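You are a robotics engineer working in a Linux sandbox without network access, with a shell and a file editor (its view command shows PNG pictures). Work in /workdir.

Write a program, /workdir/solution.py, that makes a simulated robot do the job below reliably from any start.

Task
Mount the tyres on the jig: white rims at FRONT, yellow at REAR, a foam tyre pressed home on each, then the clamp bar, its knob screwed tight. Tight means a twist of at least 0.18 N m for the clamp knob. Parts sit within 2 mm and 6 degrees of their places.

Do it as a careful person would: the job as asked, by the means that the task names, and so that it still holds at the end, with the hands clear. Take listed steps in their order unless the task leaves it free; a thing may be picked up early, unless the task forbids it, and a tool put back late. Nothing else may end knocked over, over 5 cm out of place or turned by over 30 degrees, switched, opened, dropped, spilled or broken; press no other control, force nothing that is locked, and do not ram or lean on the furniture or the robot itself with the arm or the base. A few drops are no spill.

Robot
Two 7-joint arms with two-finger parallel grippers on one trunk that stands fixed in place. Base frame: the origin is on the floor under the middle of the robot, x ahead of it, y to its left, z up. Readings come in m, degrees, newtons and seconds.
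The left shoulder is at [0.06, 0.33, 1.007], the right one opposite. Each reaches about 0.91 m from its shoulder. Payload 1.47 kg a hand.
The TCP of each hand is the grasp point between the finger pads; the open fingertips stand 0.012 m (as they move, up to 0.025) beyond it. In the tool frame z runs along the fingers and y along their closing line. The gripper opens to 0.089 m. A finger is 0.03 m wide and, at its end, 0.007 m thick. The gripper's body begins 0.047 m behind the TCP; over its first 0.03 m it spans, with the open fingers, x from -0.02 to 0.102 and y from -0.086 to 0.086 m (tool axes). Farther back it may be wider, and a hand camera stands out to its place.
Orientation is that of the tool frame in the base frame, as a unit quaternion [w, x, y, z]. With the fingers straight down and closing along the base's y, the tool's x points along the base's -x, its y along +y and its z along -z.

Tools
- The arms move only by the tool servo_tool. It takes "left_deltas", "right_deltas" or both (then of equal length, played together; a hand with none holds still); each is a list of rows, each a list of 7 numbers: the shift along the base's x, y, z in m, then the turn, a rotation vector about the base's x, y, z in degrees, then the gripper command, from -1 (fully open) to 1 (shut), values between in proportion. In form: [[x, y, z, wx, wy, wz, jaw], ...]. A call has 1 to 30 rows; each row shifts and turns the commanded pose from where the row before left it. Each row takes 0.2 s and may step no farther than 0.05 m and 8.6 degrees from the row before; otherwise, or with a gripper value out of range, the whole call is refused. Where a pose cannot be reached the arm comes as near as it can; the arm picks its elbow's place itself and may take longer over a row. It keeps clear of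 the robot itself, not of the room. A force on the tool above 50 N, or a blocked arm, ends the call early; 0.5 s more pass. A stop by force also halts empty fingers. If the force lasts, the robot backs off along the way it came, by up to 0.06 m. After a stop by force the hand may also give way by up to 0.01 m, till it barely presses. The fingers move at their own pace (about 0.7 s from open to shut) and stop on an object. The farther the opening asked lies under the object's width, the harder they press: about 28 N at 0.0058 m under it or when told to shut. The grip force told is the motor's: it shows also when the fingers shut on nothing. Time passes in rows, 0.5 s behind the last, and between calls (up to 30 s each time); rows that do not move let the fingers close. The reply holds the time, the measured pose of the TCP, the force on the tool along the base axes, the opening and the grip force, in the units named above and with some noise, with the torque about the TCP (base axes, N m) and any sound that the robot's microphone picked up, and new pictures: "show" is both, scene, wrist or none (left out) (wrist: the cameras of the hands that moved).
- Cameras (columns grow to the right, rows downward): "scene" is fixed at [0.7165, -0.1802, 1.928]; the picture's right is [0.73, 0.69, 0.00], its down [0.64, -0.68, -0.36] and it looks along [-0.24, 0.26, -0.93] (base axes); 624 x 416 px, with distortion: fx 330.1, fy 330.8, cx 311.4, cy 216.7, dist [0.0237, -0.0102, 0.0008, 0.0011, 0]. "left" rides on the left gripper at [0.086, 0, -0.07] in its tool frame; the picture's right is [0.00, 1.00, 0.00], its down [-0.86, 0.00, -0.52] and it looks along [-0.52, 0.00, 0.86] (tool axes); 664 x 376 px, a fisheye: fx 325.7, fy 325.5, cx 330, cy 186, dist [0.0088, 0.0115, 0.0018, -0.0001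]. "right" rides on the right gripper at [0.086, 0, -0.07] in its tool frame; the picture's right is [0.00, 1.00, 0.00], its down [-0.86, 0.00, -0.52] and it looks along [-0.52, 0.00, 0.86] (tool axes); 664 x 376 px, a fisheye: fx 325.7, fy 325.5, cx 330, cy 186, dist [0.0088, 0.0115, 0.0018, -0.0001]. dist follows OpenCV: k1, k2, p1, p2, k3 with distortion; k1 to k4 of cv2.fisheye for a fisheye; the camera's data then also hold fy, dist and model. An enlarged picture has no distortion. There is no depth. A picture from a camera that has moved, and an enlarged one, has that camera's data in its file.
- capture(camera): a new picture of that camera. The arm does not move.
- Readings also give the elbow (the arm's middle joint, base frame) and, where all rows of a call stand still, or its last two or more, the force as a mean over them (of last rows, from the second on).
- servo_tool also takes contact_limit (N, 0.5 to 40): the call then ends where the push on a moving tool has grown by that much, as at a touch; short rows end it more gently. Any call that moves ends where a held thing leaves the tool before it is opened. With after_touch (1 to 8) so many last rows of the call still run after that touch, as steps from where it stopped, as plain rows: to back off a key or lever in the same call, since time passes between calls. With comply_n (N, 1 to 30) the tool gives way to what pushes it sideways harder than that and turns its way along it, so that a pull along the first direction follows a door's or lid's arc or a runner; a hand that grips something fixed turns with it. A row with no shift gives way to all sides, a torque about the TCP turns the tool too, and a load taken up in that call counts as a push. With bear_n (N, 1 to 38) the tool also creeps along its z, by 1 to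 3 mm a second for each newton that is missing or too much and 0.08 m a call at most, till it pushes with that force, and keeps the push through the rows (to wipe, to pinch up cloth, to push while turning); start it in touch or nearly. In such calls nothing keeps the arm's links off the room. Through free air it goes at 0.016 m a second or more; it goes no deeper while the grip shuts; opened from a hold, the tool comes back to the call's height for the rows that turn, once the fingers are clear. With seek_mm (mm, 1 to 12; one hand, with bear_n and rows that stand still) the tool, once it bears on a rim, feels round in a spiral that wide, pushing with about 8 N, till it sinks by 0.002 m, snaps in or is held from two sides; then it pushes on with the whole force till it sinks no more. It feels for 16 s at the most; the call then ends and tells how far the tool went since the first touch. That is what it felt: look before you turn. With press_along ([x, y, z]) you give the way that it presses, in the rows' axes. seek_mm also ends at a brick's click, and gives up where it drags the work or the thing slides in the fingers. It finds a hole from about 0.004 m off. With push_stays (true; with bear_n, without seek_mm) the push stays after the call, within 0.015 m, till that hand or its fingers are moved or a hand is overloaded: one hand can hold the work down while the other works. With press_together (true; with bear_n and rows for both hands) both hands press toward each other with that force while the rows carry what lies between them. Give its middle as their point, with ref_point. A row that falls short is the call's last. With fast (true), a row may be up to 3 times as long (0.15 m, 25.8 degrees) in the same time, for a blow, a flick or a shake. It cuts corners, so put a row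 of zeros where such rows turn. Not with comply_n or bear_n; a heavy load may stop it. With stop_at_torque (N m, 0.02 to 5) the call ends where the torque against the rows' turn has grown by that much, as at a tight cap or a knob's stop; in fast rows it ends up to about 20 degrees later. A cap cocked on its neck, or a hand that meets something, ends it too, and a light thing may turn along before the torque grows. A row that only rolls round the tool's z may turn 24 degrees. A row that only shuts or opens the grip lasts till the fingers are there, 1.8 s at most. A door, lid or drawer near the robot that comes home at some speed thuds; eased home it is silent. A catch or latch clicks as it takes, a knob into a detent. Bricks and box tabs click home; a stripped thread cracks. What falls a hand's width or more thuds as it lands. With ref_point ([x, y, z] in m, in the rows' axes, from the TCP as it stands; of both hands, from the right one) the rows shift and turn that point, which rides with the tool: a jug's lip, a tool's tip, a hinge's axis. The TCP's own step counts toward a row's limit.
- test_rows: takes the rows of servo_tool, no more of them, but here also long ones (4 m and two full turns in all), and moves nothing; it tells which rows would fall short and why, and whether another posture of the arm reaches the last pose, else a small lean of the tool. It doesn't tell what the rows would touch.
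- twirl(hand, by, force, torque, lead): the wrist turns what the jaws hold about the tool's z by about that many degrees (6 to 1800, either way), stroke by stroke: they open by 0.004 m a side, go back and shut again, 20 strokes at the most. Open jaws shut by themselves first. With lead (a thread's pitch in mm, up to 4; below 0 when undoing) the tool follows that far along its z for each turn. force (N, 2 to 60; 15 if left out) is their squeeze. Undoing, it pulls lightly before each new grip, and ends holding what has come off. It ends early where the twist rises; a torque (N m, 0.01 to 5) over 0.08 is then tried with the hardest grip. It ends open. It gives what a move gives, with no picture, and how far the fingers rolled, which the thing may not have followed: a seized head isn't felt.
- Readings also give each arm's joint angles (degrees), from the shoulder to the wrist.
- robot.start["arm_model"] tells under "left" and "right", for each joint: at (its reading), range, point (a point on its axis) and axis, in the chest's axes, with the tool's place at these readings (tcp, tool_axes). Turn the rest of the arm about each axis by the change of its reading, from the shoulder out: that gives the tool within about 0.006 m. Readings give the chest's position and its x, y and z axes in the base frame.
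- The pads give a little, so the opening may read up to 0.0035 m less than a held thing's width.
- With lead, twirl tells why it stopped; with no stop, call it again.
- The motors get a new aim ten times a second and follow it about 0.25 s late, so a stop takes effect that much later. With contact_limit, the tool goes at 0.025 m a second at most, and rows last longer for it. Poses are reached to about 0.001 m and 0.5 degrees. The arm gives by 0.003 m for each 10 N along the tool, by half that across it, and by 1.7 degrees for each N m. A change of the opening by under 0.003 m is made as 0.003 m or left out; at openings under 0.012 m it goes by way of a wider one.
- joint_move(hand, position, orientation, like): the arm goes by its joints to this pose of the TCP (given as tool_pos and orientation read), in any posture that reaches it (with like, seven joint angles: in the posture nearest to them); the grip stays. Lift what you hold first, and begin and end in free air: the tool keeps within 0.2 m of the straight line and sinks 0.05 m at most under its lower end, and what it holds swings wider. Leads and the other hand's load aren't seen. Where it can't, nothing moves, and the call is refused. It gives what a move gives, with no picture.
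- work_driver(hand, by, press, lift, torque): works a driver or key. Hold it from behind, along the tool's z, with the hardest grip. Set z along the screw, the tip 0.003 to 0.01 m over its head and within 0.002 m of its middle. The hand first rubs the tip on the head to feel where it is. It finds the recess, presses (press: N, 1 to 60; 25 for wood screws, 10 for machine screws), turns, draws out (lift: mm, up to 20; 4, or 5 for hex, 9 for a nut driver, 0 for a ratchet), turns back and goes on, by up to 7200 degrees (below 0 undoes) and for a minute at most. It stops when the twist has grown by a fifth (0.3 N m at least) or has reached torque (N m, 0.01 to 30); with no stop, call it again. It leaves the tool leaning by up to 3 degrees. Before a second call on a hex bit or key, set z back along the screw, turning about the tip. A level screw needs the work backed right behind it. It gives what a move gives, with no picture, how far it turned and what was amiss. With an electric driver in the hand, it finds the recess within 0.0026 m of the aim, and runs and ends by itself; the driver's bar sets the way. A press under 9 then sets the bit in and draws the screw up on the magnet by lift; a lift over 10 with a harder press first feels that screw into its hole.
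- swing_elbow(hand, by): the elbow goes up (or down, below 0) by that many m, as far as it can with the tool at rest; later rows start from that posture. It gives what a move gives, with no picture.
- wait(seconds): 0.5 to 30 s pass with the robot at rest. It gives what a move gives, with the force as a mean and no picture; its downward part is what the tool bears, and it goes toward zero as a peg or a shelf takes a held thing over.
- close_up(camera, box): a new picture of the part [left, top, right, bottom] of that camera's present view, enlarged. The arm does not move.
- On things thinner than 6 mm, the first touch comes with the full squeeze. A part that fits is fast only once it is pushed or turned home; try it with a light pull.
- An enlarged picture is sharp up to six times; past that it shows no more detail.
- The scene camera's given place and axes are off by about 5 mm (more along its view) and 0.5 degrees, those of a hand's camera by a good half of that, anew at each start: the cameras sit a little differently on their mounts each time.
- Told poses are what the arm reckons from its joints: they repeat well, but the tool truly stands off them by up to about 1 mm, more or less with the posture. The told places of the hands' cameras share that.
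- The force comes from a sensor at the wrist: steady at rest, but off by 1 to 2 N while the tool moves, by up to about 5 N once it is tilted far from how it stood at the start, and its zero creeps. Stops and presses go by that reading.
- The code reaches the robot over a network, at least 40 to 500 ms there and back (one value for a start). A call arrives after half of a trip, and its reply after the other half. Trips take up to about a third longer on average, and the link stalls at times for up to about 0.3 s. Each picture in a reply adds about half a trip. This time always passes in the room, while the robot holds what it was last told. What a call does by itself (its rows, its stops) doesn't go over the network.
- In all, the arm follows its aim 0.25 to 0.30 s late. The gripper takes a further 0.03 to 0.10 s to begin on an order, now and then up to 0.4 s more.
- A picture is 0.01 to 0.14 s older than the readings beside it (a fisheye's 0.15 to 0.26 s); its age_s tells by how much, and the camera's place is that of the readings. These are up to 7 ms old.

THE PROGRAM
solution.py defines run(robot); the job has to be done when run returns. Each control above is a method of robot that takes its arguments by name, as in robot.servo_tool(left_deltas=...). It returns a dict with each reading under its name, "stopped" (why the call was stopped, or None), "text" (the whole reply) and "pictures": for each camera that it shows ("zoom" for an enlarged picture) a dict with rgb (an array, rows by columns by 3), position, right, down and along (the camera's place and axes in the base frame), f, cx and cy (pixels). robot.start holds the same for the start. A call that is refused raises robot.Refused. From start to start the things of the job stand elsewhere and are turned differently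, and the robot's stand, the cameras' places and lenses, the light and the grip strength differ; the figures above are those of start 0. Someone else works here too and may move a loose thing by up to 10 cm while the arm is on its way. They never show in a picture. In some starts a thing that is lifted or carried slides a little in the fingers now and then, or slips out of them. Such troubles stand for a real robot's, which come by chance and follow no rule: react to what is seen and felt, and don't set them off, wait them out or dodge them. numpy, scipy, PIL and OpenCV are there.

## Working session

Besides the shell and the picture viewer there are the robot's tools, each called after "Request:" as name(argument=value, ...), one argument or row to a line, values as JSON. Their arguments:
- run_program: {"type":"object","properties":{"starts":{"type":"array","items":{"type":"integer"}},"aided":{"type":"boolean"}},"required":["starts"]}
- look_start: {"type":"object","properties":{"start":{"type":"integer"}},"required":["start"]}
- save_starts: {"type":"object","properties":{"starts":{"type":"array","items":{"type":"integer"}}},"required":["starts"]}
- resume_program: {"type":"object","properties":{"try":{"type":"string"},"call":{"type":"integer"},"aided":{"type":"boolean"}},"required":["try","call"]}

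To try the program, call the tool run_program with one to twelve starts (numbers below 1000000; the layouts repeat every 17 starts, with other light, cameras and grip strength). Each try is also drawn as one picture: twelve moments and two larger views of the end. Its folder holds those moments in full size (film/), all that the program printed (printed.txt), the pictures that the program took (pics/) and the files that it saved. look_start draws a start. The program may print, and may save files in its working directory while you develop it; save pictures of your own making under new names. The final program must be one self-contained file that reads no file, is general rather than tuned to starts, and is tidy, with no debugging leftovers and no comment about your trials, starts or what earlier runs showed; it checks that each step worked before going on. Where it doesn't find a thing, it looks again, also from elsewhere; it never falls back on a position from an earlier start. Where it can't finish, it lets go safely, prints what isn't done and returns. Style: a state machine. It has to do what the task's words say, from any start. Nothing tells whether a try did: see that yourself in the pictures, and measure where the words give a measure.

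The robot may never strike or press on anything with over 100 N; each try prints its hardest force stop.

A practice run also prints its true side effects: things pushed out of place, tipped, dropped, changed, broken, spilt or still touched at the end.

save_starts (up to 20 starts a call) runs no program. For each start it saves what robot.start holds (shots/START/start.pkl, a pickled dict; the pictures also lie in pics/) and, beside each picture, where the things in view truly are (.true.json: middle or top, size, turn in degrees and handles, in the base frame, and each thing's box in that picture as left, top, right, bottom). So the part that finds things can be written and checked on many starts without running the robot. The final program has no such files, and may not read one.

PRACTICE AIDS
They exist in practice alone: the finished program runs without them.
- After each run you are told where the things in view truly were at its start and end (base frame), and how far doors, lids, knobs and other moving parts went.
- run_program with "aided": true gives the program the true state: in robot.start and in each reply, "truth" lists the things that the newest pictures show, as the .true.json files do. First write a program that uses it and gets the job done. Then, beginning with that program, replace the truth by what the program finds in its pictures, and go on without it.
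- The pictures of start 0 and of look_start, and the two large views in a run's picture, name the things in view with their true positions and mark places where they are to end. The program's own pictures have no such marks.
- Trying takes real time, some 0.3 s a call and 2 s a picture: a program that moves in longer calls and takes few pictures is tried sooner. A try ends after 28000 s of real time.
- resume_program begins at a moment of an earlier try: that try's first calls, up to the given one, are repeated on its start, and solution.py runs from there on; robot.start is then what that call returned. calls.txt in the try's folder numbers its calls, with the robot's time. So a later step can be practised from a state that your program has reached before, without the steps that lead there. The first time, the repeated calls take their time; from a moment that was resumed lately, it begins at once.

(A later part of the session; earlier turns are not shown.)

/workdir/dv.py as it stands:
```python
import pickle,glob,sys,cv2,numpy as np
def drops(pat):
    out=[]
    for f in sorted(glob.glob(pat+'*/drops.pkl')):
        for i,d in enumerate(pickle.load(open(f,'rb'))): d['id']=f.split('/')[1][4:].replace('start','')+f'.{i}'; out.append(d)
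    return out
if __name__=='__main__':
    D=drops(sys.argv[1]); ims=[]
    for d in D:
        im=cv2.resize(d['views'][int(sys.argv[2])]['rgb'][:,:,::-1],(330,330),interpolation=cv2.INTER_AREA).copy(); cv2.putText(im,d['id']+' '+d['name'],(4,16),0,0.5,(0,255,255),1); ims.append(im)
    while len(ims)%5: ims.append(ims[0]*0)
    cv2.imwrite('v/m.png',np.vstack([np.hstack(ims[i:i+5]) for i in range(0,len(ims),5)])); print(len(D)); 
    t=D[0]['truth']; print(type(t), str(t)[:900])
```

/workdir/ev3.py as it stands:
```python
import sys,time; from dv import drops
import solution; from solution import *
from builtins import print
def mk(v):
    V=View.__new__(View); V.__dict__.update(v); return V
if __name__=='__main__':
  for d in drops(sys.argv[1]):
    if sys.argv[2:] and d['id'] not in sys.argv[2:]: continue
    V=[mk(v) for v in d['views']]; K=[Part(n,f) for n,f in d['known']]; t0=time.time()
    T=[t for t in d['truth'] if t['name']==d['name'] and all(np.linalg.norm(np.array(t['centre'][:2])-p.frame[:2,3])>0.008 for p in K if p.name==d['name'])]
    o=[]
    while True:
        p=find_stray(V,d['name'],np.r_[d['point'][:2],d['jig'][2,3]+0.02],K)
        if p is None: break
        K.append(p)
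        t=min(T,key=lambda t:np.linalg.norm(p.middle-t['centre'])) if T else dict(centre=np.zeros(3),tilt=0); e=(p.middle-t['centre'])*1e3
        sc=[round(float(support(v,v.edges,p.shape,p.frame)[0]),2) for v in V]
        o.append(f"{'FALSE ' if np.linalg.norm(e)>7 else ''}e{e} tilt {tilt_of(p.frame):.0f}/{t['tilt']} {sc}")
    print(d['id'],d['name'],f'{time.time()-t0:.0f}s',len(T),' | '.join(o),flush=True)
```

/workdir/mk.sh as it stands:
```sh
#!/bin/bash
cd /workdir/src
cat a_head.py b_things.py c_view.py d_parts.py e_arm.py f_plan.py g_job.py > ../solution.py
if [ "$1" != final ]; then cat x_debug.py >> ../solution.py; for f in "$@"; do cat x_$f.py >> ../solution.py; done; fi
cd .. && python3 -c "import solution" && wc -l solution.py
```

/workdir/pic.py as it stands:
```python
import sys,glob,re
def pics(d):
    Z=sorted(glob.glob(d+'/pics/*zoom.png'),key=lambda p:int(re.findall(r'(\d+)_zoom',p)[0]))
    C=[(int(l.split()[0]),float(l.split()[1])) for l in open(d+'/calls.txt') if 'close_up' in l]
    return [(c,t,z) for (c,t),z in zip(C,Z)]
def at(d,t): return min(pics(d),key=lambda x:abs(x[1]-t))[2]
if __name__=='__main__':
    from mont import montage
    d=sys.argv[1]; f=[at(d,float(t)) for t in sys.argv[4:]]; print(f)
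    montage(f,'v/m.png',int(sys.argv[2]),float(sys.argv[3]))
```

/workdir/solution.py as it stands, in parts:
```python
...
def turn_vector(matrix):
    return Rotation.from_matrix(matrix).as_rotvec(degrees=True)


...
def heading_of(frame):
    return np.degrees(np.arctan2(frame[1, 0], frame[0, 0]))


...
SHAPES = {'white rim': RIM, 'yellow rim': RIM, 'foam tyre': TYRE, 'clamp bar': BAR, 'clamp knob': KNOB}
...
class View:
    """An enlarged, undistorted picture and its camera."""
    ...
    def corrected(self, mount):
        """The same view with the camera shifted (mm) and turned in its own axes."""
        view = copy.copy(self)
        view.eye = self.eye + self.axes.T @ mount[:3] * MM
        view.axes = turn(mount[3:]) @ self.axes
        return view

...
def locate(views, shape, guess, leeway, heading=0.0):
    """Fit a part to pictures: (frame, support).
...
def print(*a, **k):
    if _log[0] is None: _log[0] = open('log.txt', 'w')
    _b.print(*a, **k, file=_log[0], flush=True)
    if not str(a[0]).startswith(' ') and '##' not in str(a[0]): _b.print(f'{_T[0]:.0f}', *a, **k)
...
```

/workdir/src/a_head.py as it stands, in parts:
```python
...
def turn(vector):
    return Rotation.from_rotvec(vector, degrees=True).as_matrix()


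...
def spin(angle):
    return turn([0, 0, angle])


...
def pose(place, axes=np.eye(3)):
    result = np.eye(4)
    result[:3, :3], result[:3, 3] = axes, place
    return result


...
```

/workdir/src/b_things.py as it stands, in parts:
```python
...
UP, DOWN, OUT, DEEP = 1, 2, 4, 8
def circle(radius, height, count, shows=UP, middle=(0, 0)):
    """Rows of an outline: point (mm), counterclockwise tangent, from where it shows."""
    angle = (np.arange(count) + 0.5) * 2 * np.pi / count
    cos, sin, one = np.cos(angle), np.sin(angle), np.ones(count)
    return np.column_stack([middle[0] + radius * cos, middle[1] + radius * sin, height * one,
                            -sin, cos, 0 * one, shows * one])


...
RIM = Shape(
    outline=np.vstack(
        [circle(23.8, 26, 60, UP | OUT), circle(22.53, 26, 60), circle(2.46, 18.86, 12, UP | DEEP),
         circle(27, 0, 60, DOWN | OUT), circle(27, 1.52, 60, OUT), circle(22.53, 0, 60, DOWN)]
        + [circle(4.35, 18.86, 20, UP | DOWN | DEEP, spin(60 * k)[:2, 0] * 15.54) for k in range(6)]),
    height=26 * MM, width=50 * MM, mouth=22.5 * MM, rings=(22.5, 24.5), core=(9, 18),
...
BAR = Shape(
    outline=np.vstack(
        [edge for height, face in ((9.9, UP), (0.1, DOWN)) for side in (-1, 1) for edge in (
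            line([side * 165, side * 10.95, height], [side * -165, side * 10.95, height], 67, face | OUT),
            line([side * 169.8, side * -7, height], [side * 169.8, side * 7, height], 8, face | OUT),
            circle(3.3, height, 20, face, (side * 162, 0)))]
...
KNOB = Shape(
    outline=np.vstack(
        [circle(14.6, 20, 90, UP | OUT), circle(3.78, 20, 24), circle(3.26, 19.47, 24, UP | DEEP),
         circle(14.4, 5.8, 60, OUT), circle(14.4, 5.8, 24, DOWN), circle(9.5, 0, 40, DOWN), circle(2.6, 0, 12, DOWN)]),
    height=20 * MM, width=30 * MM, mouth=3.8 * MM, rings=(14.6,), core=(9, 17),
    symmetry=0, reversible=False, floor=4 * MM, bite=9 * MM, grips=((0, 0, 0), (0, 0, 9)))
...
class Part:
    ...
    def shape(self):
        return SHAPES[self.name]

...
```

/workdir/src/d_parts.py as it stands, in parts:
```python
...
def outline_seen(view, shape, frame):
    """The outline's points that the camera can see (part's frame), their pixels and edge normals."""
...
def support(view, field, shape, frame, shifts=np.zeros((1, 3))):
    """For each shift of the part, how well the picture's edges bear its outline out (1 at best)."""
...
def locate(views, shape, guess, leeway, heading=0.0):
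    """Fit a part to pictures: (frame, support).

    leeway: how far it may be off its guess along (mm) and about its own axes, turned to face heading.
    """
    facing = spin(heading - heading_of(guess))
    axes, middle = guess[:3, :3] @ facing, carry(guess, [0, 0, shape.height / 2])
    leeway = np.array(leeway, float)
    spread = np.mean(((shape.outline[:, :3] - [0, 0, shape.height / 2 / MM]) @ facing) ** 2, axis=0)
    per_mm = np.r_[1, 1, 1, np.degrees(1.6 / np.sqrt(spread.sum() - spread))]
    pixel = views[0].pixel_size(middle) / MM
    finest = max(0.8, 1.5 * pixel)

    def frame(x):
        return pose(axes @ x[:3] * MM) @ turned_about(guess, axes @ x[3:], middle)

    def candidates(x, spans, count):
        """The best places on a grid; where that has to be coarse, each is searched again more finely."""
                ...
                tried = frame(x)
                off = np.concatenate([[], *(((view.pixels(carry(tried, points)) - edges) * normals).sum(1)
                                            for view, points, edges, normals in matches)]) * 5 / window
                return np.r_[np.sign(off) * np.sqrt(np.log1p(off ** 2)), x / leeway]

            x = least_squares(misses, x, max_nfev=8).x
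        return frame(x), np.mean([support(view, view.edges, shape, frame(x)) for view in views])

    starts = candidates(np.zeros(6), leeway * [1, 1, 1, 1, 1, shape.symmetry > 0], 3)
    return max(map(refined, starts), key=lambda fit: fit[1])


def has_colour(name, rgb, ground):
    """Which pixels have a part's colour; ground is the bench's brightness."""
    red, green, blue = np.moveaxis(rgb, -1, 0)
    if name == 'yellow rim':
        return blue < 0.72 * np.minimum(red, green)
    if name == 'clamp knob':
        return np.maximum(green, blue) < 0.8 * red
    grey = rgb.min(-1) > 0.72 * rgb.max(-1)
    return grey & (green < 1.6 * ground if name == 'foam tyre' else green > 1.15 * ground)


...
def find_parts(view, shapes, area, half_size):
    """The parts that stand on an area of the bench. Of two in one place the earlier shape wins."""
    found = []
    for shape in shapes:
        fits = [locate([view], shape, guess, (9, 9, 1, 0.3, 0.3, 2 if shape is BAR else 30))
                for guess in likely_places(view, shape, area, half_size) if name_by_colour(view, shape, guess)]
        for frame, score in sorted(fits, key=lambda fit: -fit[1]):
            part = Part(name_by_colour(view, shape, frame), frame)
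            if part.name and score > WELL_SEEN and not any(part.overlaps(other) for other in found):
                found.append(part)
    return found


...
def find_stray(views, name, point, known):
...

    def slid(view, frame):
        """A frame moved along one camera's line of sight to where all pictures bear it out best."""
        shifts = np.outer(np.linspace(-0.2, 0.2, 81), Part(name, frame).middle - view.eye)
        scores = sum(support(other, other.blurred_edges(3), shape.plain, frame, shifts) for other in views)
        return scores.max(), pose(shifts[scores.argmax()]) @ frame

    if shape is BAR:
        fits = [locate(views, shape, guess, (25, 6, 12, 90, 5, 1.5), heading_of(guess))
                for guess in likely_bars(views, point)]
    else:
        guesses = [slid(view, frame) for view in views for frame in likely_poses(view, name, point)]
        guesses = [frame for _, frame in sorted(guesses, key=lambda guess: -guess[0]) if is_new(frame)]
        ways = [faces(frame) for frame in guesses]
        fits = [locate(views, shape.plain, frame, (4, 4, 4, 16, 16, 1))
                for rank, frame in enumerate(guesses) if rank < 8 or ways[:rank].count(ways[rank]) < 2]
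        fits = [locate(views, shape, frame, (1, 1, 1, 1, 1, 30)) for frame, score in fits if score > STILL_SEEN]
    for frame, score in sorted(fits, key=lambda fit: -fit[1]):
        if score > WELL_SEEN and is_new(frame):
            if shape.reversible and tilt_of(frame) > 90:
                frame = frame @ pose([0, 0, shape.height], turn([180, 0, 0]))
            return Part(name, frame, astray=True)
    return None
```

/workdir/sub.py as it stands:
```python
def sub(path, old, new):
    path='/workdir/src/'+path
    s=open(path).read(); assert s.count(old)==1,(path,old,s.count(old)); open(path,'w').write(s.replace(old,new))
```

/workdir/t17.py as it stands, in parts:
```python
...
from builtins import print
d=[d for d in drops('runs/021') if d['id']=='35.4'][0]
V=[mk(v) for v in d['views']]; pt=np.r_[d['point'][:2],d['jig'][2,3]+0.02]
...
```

```bash
cd /workdir; cat > ev4.py <<'E'
import sys,glob,pickle,json,time,re
import solution; from solution import *
from builtins import print
from PIL import Image
import pic
def load(z):
    j=json.load(open(z.replace('.png','.json'))); j['rgb']=np.array(Image.open(z).convert('RGB')); return View(j)
def sights(d):
    P=pic.pics(d)
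    for s in pickle.load(open(d+'/sights.pkl','rb')):
        near=sorted(P,key=lambda x:abs(x[1]-s['t']))[:3]
        V=[load(z).corrected(s['mount']) for _,_,z in near]
        v=min(V,key=lambda v:np.linalg.norm(v.eye-s['eye']))
        if np.linalg.norm(v.eye-s['eye'])<2e-4: yield s,v
if __name__=='__main__':
    R={}
    for d in sys.argv[1:]:
        for s,v in sights(d):
            sh=SHAPES[s['name']]; t0=time.time()
            f,sc=locate([v],sh,s['guess'],s['leeway'],heading_of(s['tool']))
            R.setdefault((s['name'][-4:],tuple(s['leeway'])),[]).append((s['score'],sc,*((f[:3,3]-s['frame'][:3,3])*1e3),np.linalg.norm(turn_vector(f[:3,:3]@s['frame'][:3,:3].T)),time.time()-t0))
    for k,a in sorted(R.items()):
        a=np.array(a); print(k,len(a),f'old min {a[:,0].min():.2f} mean {a[:,0].mean():.2f} | new min {a[:,1].min():.2f} mean {a[:,1].mean():.2f} | d max',np.abs(a[:,2:6]).max(0),'mean',a[:,2:5].mean(0),f't {a[:,6].mean():.2f}')
E
(python3 ev4.py runs/020_start{17,19,21,22,23,24} > v/a.txt & python3 ev4.py runs/020_start{25,26,28,29,31,32} > v/b.txt; wait); cat v/a.txt; echo; cat v/b.txt
```

```text
(' bar', (3, 3, 6, 0.5, 0.5, 3)) 5 old min 0.66 mean 0.67 | new min 0.65 mean 0.67 | d max [0.  0.1 0.1 0.1] mean [ 0. -0.  0.] t 0.16
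(' bar', (4, 4, 2, 0.5, 0.5, 2)) 7 old min 0.92 mean 0.96 | new min 0.92 mean 0.96 | d max [0. 0. 0. 0.] mean [ 0. -0.  0.] t 0.10
(' bar', (7, 3, 7, 1.5, 7, 3)) 11 old min 0.81 mean 0.87 | new min 0.81 mean 0.87 | d max [0.1 0.6 0.6 0.6] mean [ 0.  -0.1  0.1] t 0.19
(' bar', (7, 7, 2, 0.5, 0.5, 3)) 7 old min 0.95 mean 0.97 | new min 0.93 mean 0.97 | d max [0.  0.  0.  0.1] mean [-0. -0. -0.] t 0.17
(' rim', (3, 3, 6, 0.5, 0.5, 3)) 24 old min 0.88 mean 0.93 | new min 0.88 mean 0.93 | d max [0.  0.  0.  0.1] mean [0. 0. 0.] t 0.12
(' rim', (4, 4, 2, 0.5, 0.5, 2)) 25 old min 0.10 mean 0.90 | new min 0.10 mean 0.90 | d max [0.  0.1 0.1 0.1] mean [0. 0. 0.] t 0.11
(' rim', (7, 3, 7, 1.5, 7, 3)) 48 old min 0.57 mean 0.89 | new min 0.58 mean 0.89 | d max [0.1 6.8 4.9 5.1] mean [-0.   0.1 -0.1] t 0.23
(' rim', (7, 7, 2, 0.5, 0.5, 3)) 26 old min 0.04 mean 0.92 | new min 0.05 mean 0.92 | d max [0.1 0.3 0.7 0.6] mean [-0.  0.  0.] t 0.17
('knob', (3, 3, 6, 0.5, 0.5, 3)) 5 old min 0.82 mean 0.88 | new min 0.82 mean 0.88 | d max [0.6 0.4 0.5 0.5] mean [0.1 0.  0.4] t 0.11
('knob', (4, 4, 2, 0.5, 0.5, 2)) 5 old min 0.83 mean 0.87 | new min 0.83 mean 0.87 | d max [0.  0.5 0.4 0.6] mean [ 0.  -0.3  0.3] t 0.10
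('knob', (7, 3, 7, 1.5, 7, 3)) 10 old min 0.75 mean 0.81 | new min 0.76 mean 0.81 | d max [0.1 0.7 0.5 0.4] mean [ 0.  -0.3  0.4] t 0.19
('knob', (7, 7, 2, 0.5, 0.5, 3)) 5 old min 0.88 mean 0.92 | new min 0.88 mean 0.92 | d max [0.  0.6 0.7 0.6] mean [ 0.  -0.3  0.6] t 0.12
('tyre', (3, 3, 6, 0.5, 0.5, 3)) 24 old min 0.71 mean 0.81 | new min 0.71 mean 0.81 | d max [0.  0.  0.  0.3] mean [ 0. -0. -0.] t 0.13
('tyre', (4, 4, 2, 0.5, 0.5, 2)) 25 old min 0.02 mean 0.74 | new min 0.02 mean 0.74 | d max [0.  0.1 0.1 5.6] mean [-0. -0. -0.] t 0.11
('tyre', (7, 3, 7, 1.5, 7, 3)) 48 old min 0.67 mean 0.81 | new min 0.67 mean 0.81 | d max [0.  0.  0.  2.8] mean [ 0. -0. -0.] t 0.29
('tyre', (7, 7, 2, 0.5, 0.5, 3)) 26 old min 0.05 mean 0.78 | new min 0.04 mean 0.78 | d max [0.2 0.2 0.5 0.8] mean [-0. -0.  0.] t 0.17

(' bar', (3, 3, 6, 0.5, 0.5, 3)) 6 old min 0.64 mean 0.67 | new min 0.65 mean 0.66 | d max [0.  0.1 0.1 0.1] mean [ 0. -0.  0.] t 0.15
(' bar', (4, 4, 2, 0.5, 0.5, 2)) 6 old min 0.85 mean 0.96 | new min 0.85 mean 0.96 | d max [0. 0. 0. 0.] mean [ 0.  0. -0.] t 0.11
(' bar', (7, 3, 7, 1.5, 7, 3)) 12 old min 0.79 mean 0.87 | new min 0.79 mean 0.88 | d max [0.4 2.4 2.3 2.3] mean [-0.   0.1 -0.1] t 0.19
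(' bar', (7, 7, 2, 0.5, 0.5, 3)) 6 old min 0.91 mean 0.95 | new min 0.90 mean 0.94 | d max [0.  0.1 0.  0.1] mean [-0. -0. -0.] t 0.16
(' rim', (3, 3, 6, 0.5, 0.5, 3)) 24 old min 0.88 mean 0.92 | new min 0.88 mean 0.92 | d max [0.  0.1 0.1 0.1] mean [-0.  0.  0.] t 0.12
(' rim', (4, 4, 2, 0.5, 0.5, 2)) 25 old min 0.04 mean 0.89 | new min 0.03 mean 0.89 | d max [0.  0.1 0.  0.1] mean [-0. -0. -0.] t 0.12
(' rim', (7, 3, 7, 1.5, 7, 3)) 48 old min 0.79 mean 0.89 | new min 0.79 mean 0.89 | d max [0.  0.  0.  0.1] mean [-0.  0.  0.] t 0.27
(' rim', (7, 7, 2, 0.5, 0.5, 3)) 26 old min 0.05 mean 0.91 | new min 0.05 mean 0.91 | d max [0.1 0.2 0.3 0.4] mean [ 0. -0.  0.] t 0.18
('knob', (3, 3, 6, 0.5, 0.5, 3)) 6 old min 0.85 mean 0.88 | new min 0.85 mean 0.88 | d max [0.4 0.5 0.4 0.5] mean [0.1 0.  0.3] t 0.11
('knob', (4, 4, 2, 0.5, 0.5, 2)) 6 old min 0.85 mean 0.90 | new min 0.84 mean 0.90 | d max [0.5 0.6 0.4 0.4] mean [ 0.1 -0.3  0.4] t 0.10
('knob', (7, 3, 7, 1.5, 7, 3)) 12 old min 0.75 mean 0.81 | new min 0.75 mean 0.81 | d max [0.1 0.7 0.5 0.5] mean [ 0.  -0.3  0.4] t 0.16
('knob', (7, 7, 2, 0.5, 0.5, 3)) 6 old min 0.87 mean 0.92 | new min 0.87 mean 0.92 | d max [0.5 0.6 0.7 0.6] mean [ 0.2 -0.2  0.6] t 0.11
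('tyre', (3, 3, 6, 0.5, 0.5, 3)) 24 old min 0.67 mean 0.80 | new min 0.67 mean 0.80 | d max [0.  0.  0.  0.1] mean [-0. -0. -0.] t 0.12
('tyre', (4, 4, 2, 0.5, 0.5, 2)) 26 old min 0.05 mean 0.71 | new min 0.05 mean 0.72 | d max [1.  1.2 0.2 1.3] mean [ 0.  -0.1  0. ] t 0.12
('tyre', (7, 3, 7, 1.5, 7, 3)) 49 old min 0.66 mean 0.78 | new min 0.65 mean 0.78 | d max [0.  0.  0.  1.4] mean [ 0. -0. -0.] t 0.28
('tyre', (7, 7, 2, 0.5, 0.5, 3)) 27 old min 0.02 mean 0.74 | new min 0.02 mean 0.74 | d max [0.1 0.2 0.3 0.3] mean [-0. -0.  0.] t 0.16
```

```bash
cd /workdir; cat > t18.py <<'E'
from ev4 import *
K=[];ims=[]
for d in sorted(glob.glob('runs/020_*')):
    for s,v in sights(d):
        if s['name']=='clamp knob' and s['score']>0.7: K.append((s,v))
        if s['leeway'][1]==3 and s['leeway'][0]==7 and s['score']<0.7 and 'rim' in s['name']:
            print(d,s['t'],s['score'])
            for lw in ((7,3,7,1.5,7,3),(12,3,12,1.5,20,3),(12,3,12,1.5,20,30)):
                t0=time.time(); f,sc=locate([v],RIM,s['guess'],lw,heading_of(s['tool'])); print(lw,round(sc,2),(f[:3,3]-s['guess'][:3,3])*1e3,turn_vector(f[:3,:3]@s['guess'][:3,:3].T),time.time()-t0)
                im=v.rgb[:,:,::-1].copy()
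                for p in outline_seen(v,RIM,f)[1]: cv2.circle(im,tuple(p.round().astype(int).tolist()),1,(0,255,0),-1)
                ims.append(im)
cv2.imwrite('v/m.png',np.hstack(ims[:3]))
R=[]
for r in (14.2,14.4,14.6,14.8,15.0):
  for z in np.arange(4.6,7.3,0.3):
    sh=replace(KNOB,outline=circle(r,z,60,OUT)); R.append((np.mean([support(v,v.edges,sh,s['frame'])[0] for s,v in K[::3]]),r,z))
print(np.round(sorted(R)[::-1][:8],2).tolist())
E
python3 t18.py
```

```text
runs/020_start19 108.5 0.5683110494792399
(7, 3, 7, 1.5, 7, 3) 0.58 [-1.   6.4 -3.7] [ 3.5 -0.9 -5.2] 0.18554115295410156
(12, 3, 12, 1.5, 20, 3) 0.85 [-1.  -0.4  1.2] [-0.2 -0.2 -7.3] 0.1711580753326416
(12, 3, 12, 1.5, 20, 30) 0.85 [-1.  -0.4  1.2] [-0.2 -0.2 -7.3] 0.24129796028137207
[[0.89, 14.6, 6.1], [0.88, 14.8, 6.4], [0.88, 14.6, 5.8], [0.88, 14.8, 6.7], [0.88, 14.6, 6.4], [0.88, 14.4, 5.8], [0.88, 14.8, 6.1], [0.88, 14.4, 5.5]]
```

View /workdir/v/m.png

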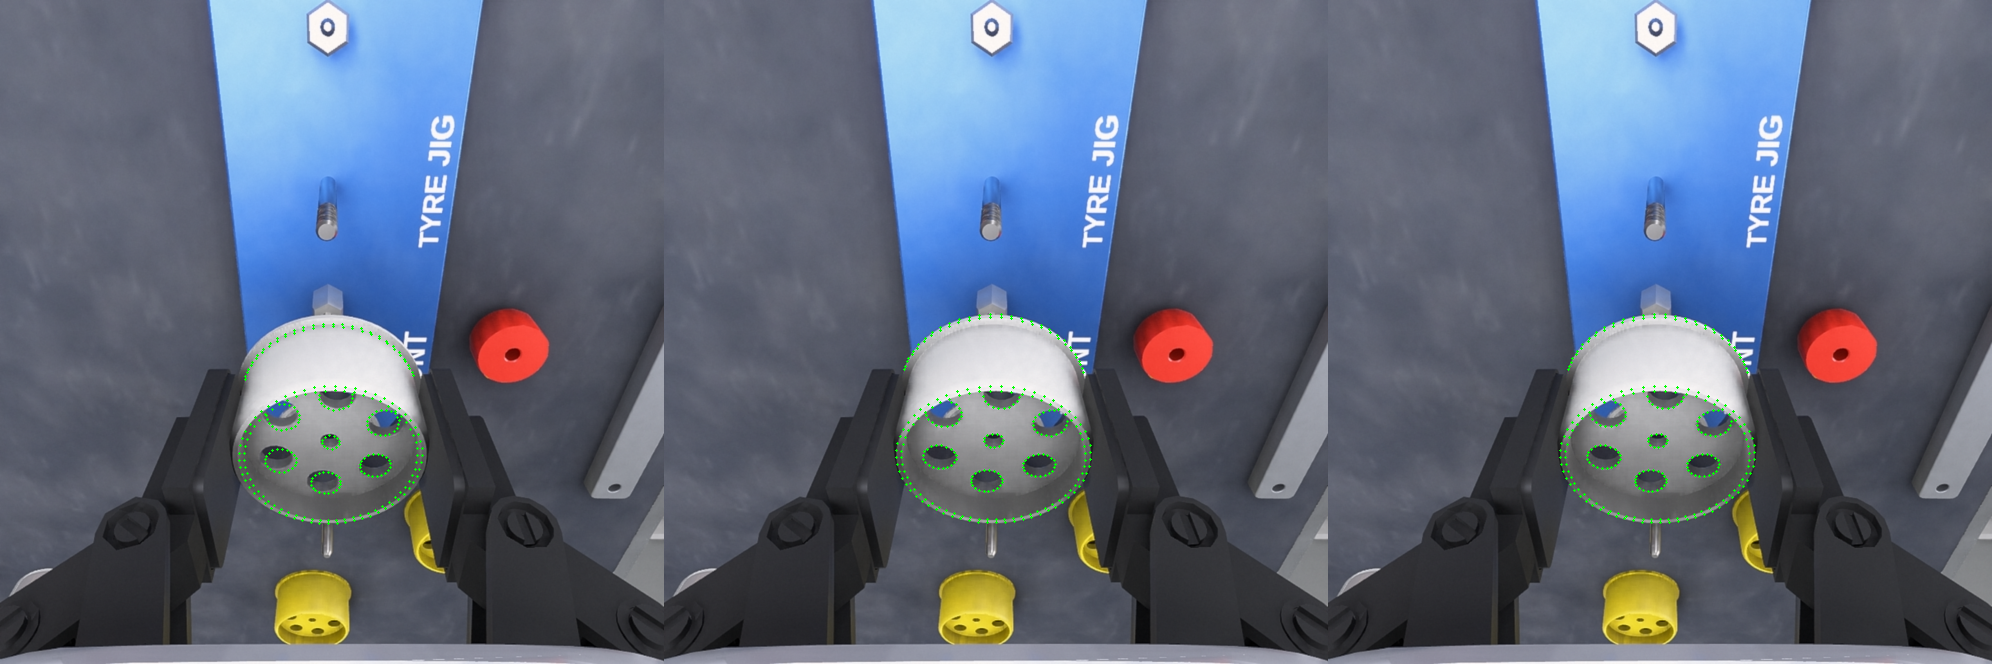

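```bash
cd /workdir; python3 - <<'E'
from sub import sub
sub('b_things.py','circle(14.4, 5.8, 60, OUT), circle(14.4, 5.8, 24, DOWN)','circle(14.6, 6.1, 60, OUT), circle(14.6, 6.1, 24, DOWN)')
sub('d_parts.py','''    leeway: how far it may be off its guess along (mm) and about its own axes, turned to face heading.
''','''    leeway: how far it may be off its guess along (mm) and about its own axes, turned to face heading.
    That about its z follows from its shape.
''')
sub('d_parts.py','''    leeway = np.array(leeway, float)
''','''    leeway = np.r_[leeway, 3 if shape.length else shape.symmetry / 2 + 1e-3]
''')
sub('d_parts.py','''    starts = candidates(np.zeros(6), leeway * [1, 1, 1, 1, 1, shape.symmetry > 0], 3)
    return max(map(refined, starts), key=lambda fit: fit[1])''','''    return max(map(refined, candidates(np.zeros(6), leeway, 3)), key=lambda fit: fit[1])''')
sub('d_parts.py','(9, 9, 1, 0.3, 0.3, 2 if shape is BAR else 30)','(9, 9, 1, 0.3, 0.3)')
sub('d_parts.py','(25, 6, 12, 90, 5, 1.5)','(25, 6, 12, 90, 5)')
sub('d_parts.py','(4, 4, 4, 16, 16, 1)','(4, 4, 4, 16, 16)')
sub('d_parts.py','(1, 1, 1, 1, 1, 30)','(1, 1, 1, 1, 1)')
s=open('ev4.py').read().replace("s['guess'],s['leeway'],","s['guess'],(10,3,10,1.5,12) if s['leeway'][:2]==(7,3) else s['leeway'][:5],")
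open('ev4.py','w').write(s)
E
./mk.sh; (python3 ev4.py runs/020_start{17,19,21,22,23,24} > v/a.txt & python3 ev4.py runs/020_start{25,26,28,29,31,32} > v/b.txt; wait); cat v/a.txt; echo; cat v/b.txt
```

```text
1337 solution.py
(' bar', (3, 3, 6, 0.5, 0.5, 3)) 5 old min 0.66 mean 0.67 | new min 0.65 mean 0.67 | d max [0.  0.1 0.1 0.1] mean [ 0. -0.  0.] t 0.13
(' bar', (4, 4, 2, 0.5, 0.5, 2)) 7 old min 0.92 mean 0.96 | new min 0.92 mean 0.96 | d max [0. 0. 0. 0.] mean [ 0. -0.  0.] t 0.10
(' bar', (7, 3, 7, 1.5, 7, 3)) 11 old min 0.81 mean 0.87 | new min 0.81 mean 0.87 | d max [0.2 1.  0.9 1. ] mean [-0.  0. -0.] t 0.21
(' bar', (7, 7, 2, 0.5, 0.5, 3)) 7 old min 0.95 mean 0.97 | new min 0.93 mean 0.97 | d max [0.  0.  0.  0.1] mean [-0. -0. -0.] t 0.15
(' rim', (3, 3, 6, 0.5, 0.5, 3)) 24 old min 0.88 mean 0.93 | new min 0.88 mean 0.93 | d max [0.  0.  0.  0.1] mean [0. 0. 0.] t 0.21
(' rim', (4, 4, 2, 0.5, 0.5, 2)) 25 old min 0.10 mean 0.90 | new min 0.10 mean 0.90 | d max [0.  0.1 0.1 0.2] mean [0. 0. 0.] t 0.17
(' rim', (7, 3, 7, 1.5, 7, 3)) 48 old min 0.57 mean 0.89 | new min 0.78 mean 0.89 | d max [0.  0.  0.1 5.6] mean [-0.  0. -0.] t 0.29
(' rim', (7, 7, 2, 0.5, 0.5, 3)) 26 old min 0.04 mean 0.92 | new min 0.03 mean 0.92 | d max [0.2 0.3 0.5 2.7] mean [ 0. -0.  0.] t 0.18
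('knob', (3, 3, 6, 0.5, 0.5, 3)) 5 old min 0.82 mean 0.88 | new min 0.82 mean 0.88 | d max [0.4 0.3 0.4 0.3] mean [ 0.1 -0.   0.3] t 0.09
('knob', (4, 4, 2, 0.5, 0.5, 2)) 5 old min 0.83 mean 0.87 | new min 0.82 mean 0.87 | d max [0.  0.5 0.4 0.3] mean [ 0.  -0.3  0.3] t 0.11
('knob', (7, 3, 7, 1.5, 7, 3)) 10 old min 0.75 mean 0.81 | new min 0.76 mean 0.81 | d max [0.1 0.7 0.5 0.4] mean [ 0.  -0.3  0.4] t 0.18
('knob', (7, 7, 2, 0.5, 0.5, 3)) 5 old min 0.88 mean 0.92 | new min 0.88 mean 0.92 | d max [0.  0.3 0.4 0.3] mean [ 0.  -0.2  0.3] t 0.10
('tyre', (3, 3, 6, 0.5, 0.5, 3)) 24 old min 0.71 mean 0.81 | new min 0.71 mean 0.81 | d max [0.  0.  0.1 0.4] mean [ 0. -0. -0.] t 0.11
('tyre', (4, 4, 2, 0.5, 0.5, 2)) 25 old min 0.02 mean 0.74 | new min 0.02 mean 0.74 | d max [0.  0.3 0.2 2.7] mean [-0. -0. -0.] t 0.10
('tyre', (7, 3, 7, 1.5, 7, 3)) 48 old min 0.67 mean 0.81 | new min 0.67 mean 0.81 | d max [0.  0.1 0.1 3.4] mean [-0.  0. -0.] t 0.25
('tyre', (7, 7, 2, 0.5, 0.5, 3)) 26 old min 0.05 mean 0.78 | new min 0.04 mean 0.78 | d max [0.  0.  0.2 0.6] mean [ 0. -0. -0.] t 0.16

(' bar', (3, 3, 6, 0.5, 0.5, 3)) 6 old min 0.64 mean 0.67 | new min 0.65 mean 0.66 | d max [0.  0.1 0.1 0.1] mean [ 0. -0.  0.] t 0.14
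(' bar', (4, 4, 2, 0.5, 0.5, 2)) 6 old min 0.85 mean 0.96 | new min 0.85 mean 0.96 | d max [0. 0. 0. 0.] mean [ 0.  0. -0.] t 0.10
(' bar', (7, 3, 7, 1.5, 7, 3)) 12 old min 0.79 mean 0.87 | new min 0.79 mean 0.88 | d max [0.2 2.4 2.3 1.5] mean [ 0.   0.4 -0.4] t 0.20
(' bar', (7, 7, 2, 0.5, 0.5, 3)) 6 old min 0.91 mean 0.95 | new min 0.90 mean 0.94 | d max [0.  0.1 0.  0.1] mean [-0. -0. -0.] t 0.15
(' rim', (3, 3, 6, 0.5, 0.5, 3)) 24 old min 0.88 mean 0.92 | new min 0.88 mean 0.92 | d max [0.  0.1 0.1 0.1] mean [-0. -0. -0.] t 0.20
(' rim', (4, 4, 2, 0.5, 0.5, 2)) 25 old min 0.04 mean 0.89 | new min 0.05 mean 0.89 | d max [3.1 4.3 3.5 6.7] mean [0.1 0.2 0.1] t 0.18
(' rim', (7, 3, 7, 1.5, 7, 3)) 48 old min 0.79 mean 0.89 | new min 0.79 mean 0.89 | d max [0.  0.  0.  0.1] mean [-0.  0. -0.] t 0.28
(' rim', (7, 7, 2, 0.5, 0.5, 3)) 26 old min 0.05 mean 0.91 | new min 0.05 mean 0.91 | d max [0.8 0.1 2.5 9.2] mean [ 0.   0.  -0.1] t 0.17
('knob', (3, 3, 6, 0.5, 0.5, 3)) 6 old min 0.85 mean 0.88 | new min 0.85 mean 0.88 | d max [0.1 0.3 0.3 0.3] mean [0.  0.1 0.2] t 0.10
('knob', (4, 4, 2, 0.5, 0.5, 2)) 6 old min 0.85 mean 0.90 | new min 0.84 mean 0.90 | d max [0.5 0.5 0.4 0.3] mean [ 0.1 -0.2  0.3] t 0.09
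('knob', (7, 3, 7, 1.5, 7, 3)) 12 old min 0.75 mean 0.81 | new min 0.75 mean 0.81 | d max [0.  0.9 0.7 0.6] mean [ 0.  -0.4  0.4] t 0.18
('knob', (7, 7, 2, 0.5, 0.5, 3)) 6 old min 0.87 mean 0.92 | new min 0.87 mean 0.92 | d max [0.3 0.3 0.4 0.3] mean [ 0.1 -0.1  0.3] t 0.11
('tyre', (3, 3, 6, 0.5, 0.5, 3)) 24 old min 0.67 mean 0.80 | new min 0.67 mean 0.80 | d max [0.  0.  0.  0.2] mean [ 0. -0. -0.] t 0.11
('tyre', (4, 4, 2, 0.5, 0.5, 2)) 26 old min 0.05 mean 0.71 | new min 0.05 mean 0.71 | d max [1.  1.2 0.3 1. ] mean [ 0.  -0.1  0. ] t 0.10
('tyre', (7, 3, 7, 1.5, 7, 3)) 49 old min 0.66 mean 0.78 | new min 0.66 mean 0.78 | d max [0. 0. 0. 1.] mean [ 0. -0.  0.] t 0.26
('tyre', (7, 7, 2, 0.5, 0.5, 3)) 27 old min 0.02 mean 0.74 | new min 0.02 mean 0.74 | d max [0.  0.5 0.6 0.5] mean [ 0.  0. -0.] t 0.16
```

```bash
cd /workdir; cat > t19.py <<'E'
from ev4 import *
for nm in ('clamp bar','clamp knob'):
  for d in sorted(glob.glob('runs/020_*')):
    first=None;o=[]
    for s,v in sights(d):
        if s['name']!=nm: continue
        sh=SHAPES[nm]
        if s['leeway'][:2]==(4,4):
            f,_=locate([v],sh,s['guess'],(4,4,2,.5,.5),heading_of(s['tool'])); ref=np.linalg.inv(s['tool'])@f; ref0=np.linalg.inv(s['tool'])@s['frame']
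            o=[f"z {(s['frame'][2,3]-s['jig'][2,3]+0.012)*1e3:.1f}/{(f[2,3]-s['jig'][2,3]+0.012)*1e3:.1f}"]
        if s['leeway'][:2]==(7,3):
            f,sc=locate([v],sh,s['guess'],(10,3,10,1.5,12),heading_of(s['tool']))
            h=np.linalg.inv(s['tool'])@f; h0=np.linalg.inv(s['tool'])@s['frame']
            o.append(f"old {(h0-ref0)[[0,2],3]*1e3} {turn_vector(h0[:3,:3]@ref0[:3,:3].T)[1]:.1f} {s['score']:.2f} new {(h-ref)[[0,2],3]*1e3} {turn_vector(h[:3,:3]@ref[:3,:3].T)[1]:.1f} {sc:.2f}")
    print(d[-2:],' | '.join(o))
E
python3 t19.py
```

```text
17 z 0.7/0.7 | old [-0.7  0.8] -0.4 0.90 new [-0.5  0.6] -0.3 0.89 | old [-1.  1.] -0.5 0.89 new [-1.1  1.1] -0.6 0.89
19 z 1.2/1.2 | old [-0.2 -0. ] 0.2 0.81 new [-0.1 -0. ] 0.2 0.81 | old [-0.8  1.3] -0.4 0.85 new [-0.8  1.3] -0.5 0.86
21 z 0.5/0.5 | old [ 0.2 -1.1] 0.0 0.90 new [ 0.2 -1.1] 0.0 0.90 | old [ 0.2 -0.8] 0.0 0.87 new [-0.8  0. ] -0.7 0.88
22 z 0.6/0.6 | old [-0.   0.6] 0.1 0.90 new [0.  0.5] 0.1 0.90 | old [0.6 0.2] 0.1 0.88 new [0.6 0.2] 0.1 0.88
23 z 1.3/1.4 | old [-0.3  0.8] -0.2 0.84 new [0.1 0.4] -0.0 0.84 | old [-0.5  0.8] 0.1 0.84 new [-0.5  0.8] 0.1 0.84
24 z 0.4/0.5 | old [0.4 2.5] 0.1 0.90 new [0.4 2.5] 0.1 0.90
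25 z 1.3/1.3 | old [-2.5  3. ] -1.7 0.80 new [-2.5  3. ] -1.7 0.80 | old [-0.7  1.1] -0.6 0.79 new [-0.7  1.1] -0.6 0.79
26 z 1.3/1.3 | old [-1.2  1.3] -0.4 0.86 new [-1.1  1.3] -0.4 0.86 | old [-0.1  0.8] 0.1 0.87 new [0.  0.7] 0.1 0.87
28 z 1.1/1.1 | old [0.4 0.6] 0.1 0.90 new [-1.6  2.4] -1.3 0.91 | old [0.2 0.2] -0.1 0.90 new [0.3 0.2] -0.0 0.90
29 z 0.9/0.9 | old [-1.   0.9] -0.7 0.89 new [-1.   0.9] -0.7 0.89 | old [-0.8  0.9] -0.7 0.88 new [-2.   1.9] -1.5 0.90
31 z 0.7/0.6 | old [-1.   3.8] -0.7 0.89 new [-0.2  3. ] -0.0 0.89 | old [-1.3  3.9] -0.8 0.90 new [-1.3  3.9] -0.8 0.90
32 z 0.7/0.7 | old [-0.1  0.4] 0.0 0.90 new [-0.1  0.4] 0.0 0.90 | old [0.1 0.5] -0.0 0.87 new [-2.2  2.8] -1.5 0.90
17 z 0.3/0.7 | old [-0.7  0.4] 0.0 0.79 new [-0.6  0.4] 0.1 0.79 | old [-0.6  0.8] 0.2 0.82 new [-0.6  0.8] 0.2 0.82
19 z 0.7/1.0 | old [-1.1  0.6] 0.4 0.82 new [-1.   0.5] 0.4 0.81 | old [-0.8  0.7] 0.2 0.79 new [-0.6  0.5] 0.3 0.78
21 z 0.7/1.1 | old [-0.7  1. ] -0.0 0.80 new [-0.6  0.9] 0.0 0.80 | old [-0.8  0.6] -0.1 0.80 new [-0.6  0.4] 0.1 0.79
22 z -0.1/0.1 | old [-0.5 -0.3] 0.0 0.88 new [-0.2 -0.4] 0.2 0.87 | old [-0.7 -0.2] -0.0 0.89 new [-0.5 -0.3] 0.1 0.89
23 z 1.1/1.4 | old [-0.4  1.5] 0.6 0.76 new [-0.4  1.5] 0.6 0.76 | old [-0.8  1.8] 0.6 0.75 new [-0.9  1.9] 0.5 0.76
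24 
25 z 0.5/0.8 | old [-1.4  1.6] -0.3 0.80 new [-0.8  1.2] 0.2 0.80 | old [-1.6  1.9] -0.3 0.79 new [-1.3  1.6] 0.0 0.78
26 z 0.6/0.9 | old [-1.3  0.8] 0.7 0.77 new [-1.4  0.8] 0.6 0.76 | old [-0.8  0.8] 0.9 0.75 new [-0.8  0.8] 0.8 0.75
28 z 0.8/1.1 | old [-0.4  0.9] 0.4 0.84 new [-0.5  1. ] 0.3 0.84 | old [-1.   1.2] 0.3 0.82 new [-0.9  1.1] 0.4 0.81
29 z 0.2/0.4 | old [-0.  -0.1] -0.2 0.89 new [ 0.  -0.1] -0.1 0.89 | old [-0.2 -0.4] -0.1 0.90 new [-0.1 -0.5] 0.0 0.90
31 z -0.3/-0.0 | old [ 2.  -0.1] 0.4 0.79 new [ 2.  -0.2] 0.5 0.78 | old [1.5 0.2] 0.2 0.79 new [1.7 0.1] 0.3 0.78
32 z 0.2/0.4 | old [ 0.1 -0. ] 0.7 0.80 new [ 0.1 -0.1] 0.8 0.80 | old [-0.2  0.1] 0.7 0.83 new [-0. -0.] 0.9 0.84
```

```bash
cd /workdir; cat > t20.py <<'E'
from ev4 import *
from dv import drops
from ev3 import mk
K=[(s,v) for d in sorted(glob.glob('runs/020_*')) for s,v in sights(d) if s['name']=='clamp knob' and s['leeway'][:2]==(4,4)]
d=[d for d in drops('runs/021') if d['id']=='35.4'][0]; V=[mk(v) for v in d['views']]
g=pose([0.5313,0.2139,0.8365], spin(-4)@turn([0,-90,0]))@pose([0,0,-0.01])
top=[circle(14.6, 20, 90, UP | OUT), circle(3.78, 20, 24), circle(3.26, 19.47, 24, UP | DEEP)]
hub=[circle(9.5, 0, 40, DOWN), circle(2.6, 0, 12, DOWN)]
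for nm,sh in dict(down40=[circle(14.6,6.1,40,DOWN)],down24=[circle(14.6,6.1,24,DOWN)],a=[circle(14.6,6.1,60,OUT),circle(14.6,6.1,24,DOWN)],b=[circle(15,6.1,60,OUT),circle(14.6,6.1,24,DOWN)],c=[circle(14.85,6.1,60,OUT),circle(14.6,6.1,24,DOWN)]).items():
    S=replace(KNOB,outline=np.vstack(top+sh+hub))
    F=[locate([v],S,s['guess'],(4,4,2,.5,.5),heading_of(s['tool'])) for s,v in K]
    z=[(f[2,3]-s['jig'][2,3]+0.012)*1e3 for (f,_),(s,v) in zip(F,K)]
    print(nm,f'z {np.mean(z):.2f}+-{np.std(z):.2f} sup {np.mean([s for _,s in F]):.2f} side {locate(V,S,g,(4,4,4,16,16))[1]:.2f}')
E
python3 t20.py
```

```text
down40 z 0.31+-0.39 sup 0.88 side 0.71
down24 z 0.31+-0.39 sup 0.88 side 0.74
a z 0.73+-0.43 sup 0.88 side 0.73
b z 0.01+-0.38 sup 0.89 side 0.72
c z 0.28+-0.39 sup 0.89 side 0.72
```

```bash
cd /workdir; grep -h PLAN runs/02[01]_*/log.txt | awk '{print $4}' | sort -n | awk '{a[NR]=$1} END{print NR,a[1],a[int(NR/2)],a[int(NR*.9)],a[NR-3],a[NR-2],a[NR-1],a[NR]}'; grep -h PLAN runs/02[01]_*/log.txt | sort -k4 -n | tail -8; cat ev1.py | head -30
```

```text
443 1.1 1.6 3.9 6.1 6.5 6.6 7.3
  PLAN left cost 6.0 part [633.5 332.4 822.8] lean 20 h -55>-45
  PLAN left cost 6.0 part [634.9 327.9 824.8] lean 20 h -55>-45
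  PLAN left cost 6.0 part [672.3 344.5 820.2] lean 20 h -32>-45
  PLAN left cost 6.1 part [666.3 279.6 821. ] lean 20 h -73>-45
  PLAN left cost 6.1 part [759.7 381.2 821.4] lean 20 h -47>-52
  PLAN left cost 6.5 part [685.2 164.7 823.4] lean 10 h -0>-90
  PLAN left cost 6.6 part [696.1  79.5 820.5] lean 0 h -90>-90
  PLAN right cost 7.3 part [722.4  27.8 827.8] lean 20 h 46>52
import sys,glob,json,pickle,time; sys.path.insert(0,'/workdir')
from solution import *
np.set_printoptions(precision=1,suppress=True,linewidth=170)
def ld(p):
    p=p[:-4] if p.endswith('.png') else p
    d=json.load(open(p+'.json')); d['rgb']=cv2.imread(p+'.png')[:,:,::-1].copy(); return d
def truth(s):
    T=json.load(open(glob.glob(f'shots/{s%17}/pics/*scene*.true.json')[0]))['things']
    return [t for t in T if t['name'] in SHAPES]
if __name__=='__main__':
  for d in sys.argv[1:]:
    s=int(d.split('start')[1].strip('/')); Z=sorted(glob.glob(d+'/pics/*zoom.png')); T=truth(s)
    if len(Z)<16: print(d,spot_jig(View(ld(Z[0])))); continue
    seen=set()
    for i,arm,y in ((7,'left',0),(8,'left',0.28),(15,'right',-0.28)):
        j,m=pickle.load(open(f'{d}/{arm}.pkl','rb')); v=View(ld(Z[i])).corrected(m); t0=time.time()
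        F=find_parts(v,[RIM,TYRE,KNOB]+([BAR] if y==0 else []),j@pose([-0.02,y,-0.012]),(0.2,0.3))
        out=[]
        for p,sc in F:
            c=carry(p.frame,[0,0,p.shape.height/2]); k=min(range(10),key=lambda k:np.linalg.norm(c-T[k]['centre'])); t=T[k]
            e=(c-t['centre'])*1e3
            if t['name']!=p.name or np.linalg.norm(e)>6: out.append(f'FALSE {p.name} {sc:.2f} {(c-j[:3,3])*1e3}')
            else:
                seen.add(k); out.append(f"{p.name[:1]+p.name.split()[1][0]} {sc:.2f} {e}"+(f" {wrap(heading_of(p.frame)-t['yaw'],p.shape.symmetry):.0f}" if p.shape.symmetry else ''))
        print(s,arm[0],f'{time.time()-t0:.1f}s',' | '.join(out))
    if len(seen)<10: print('   MISSED',[T[k] for k in range(10) if k not in seen])
```

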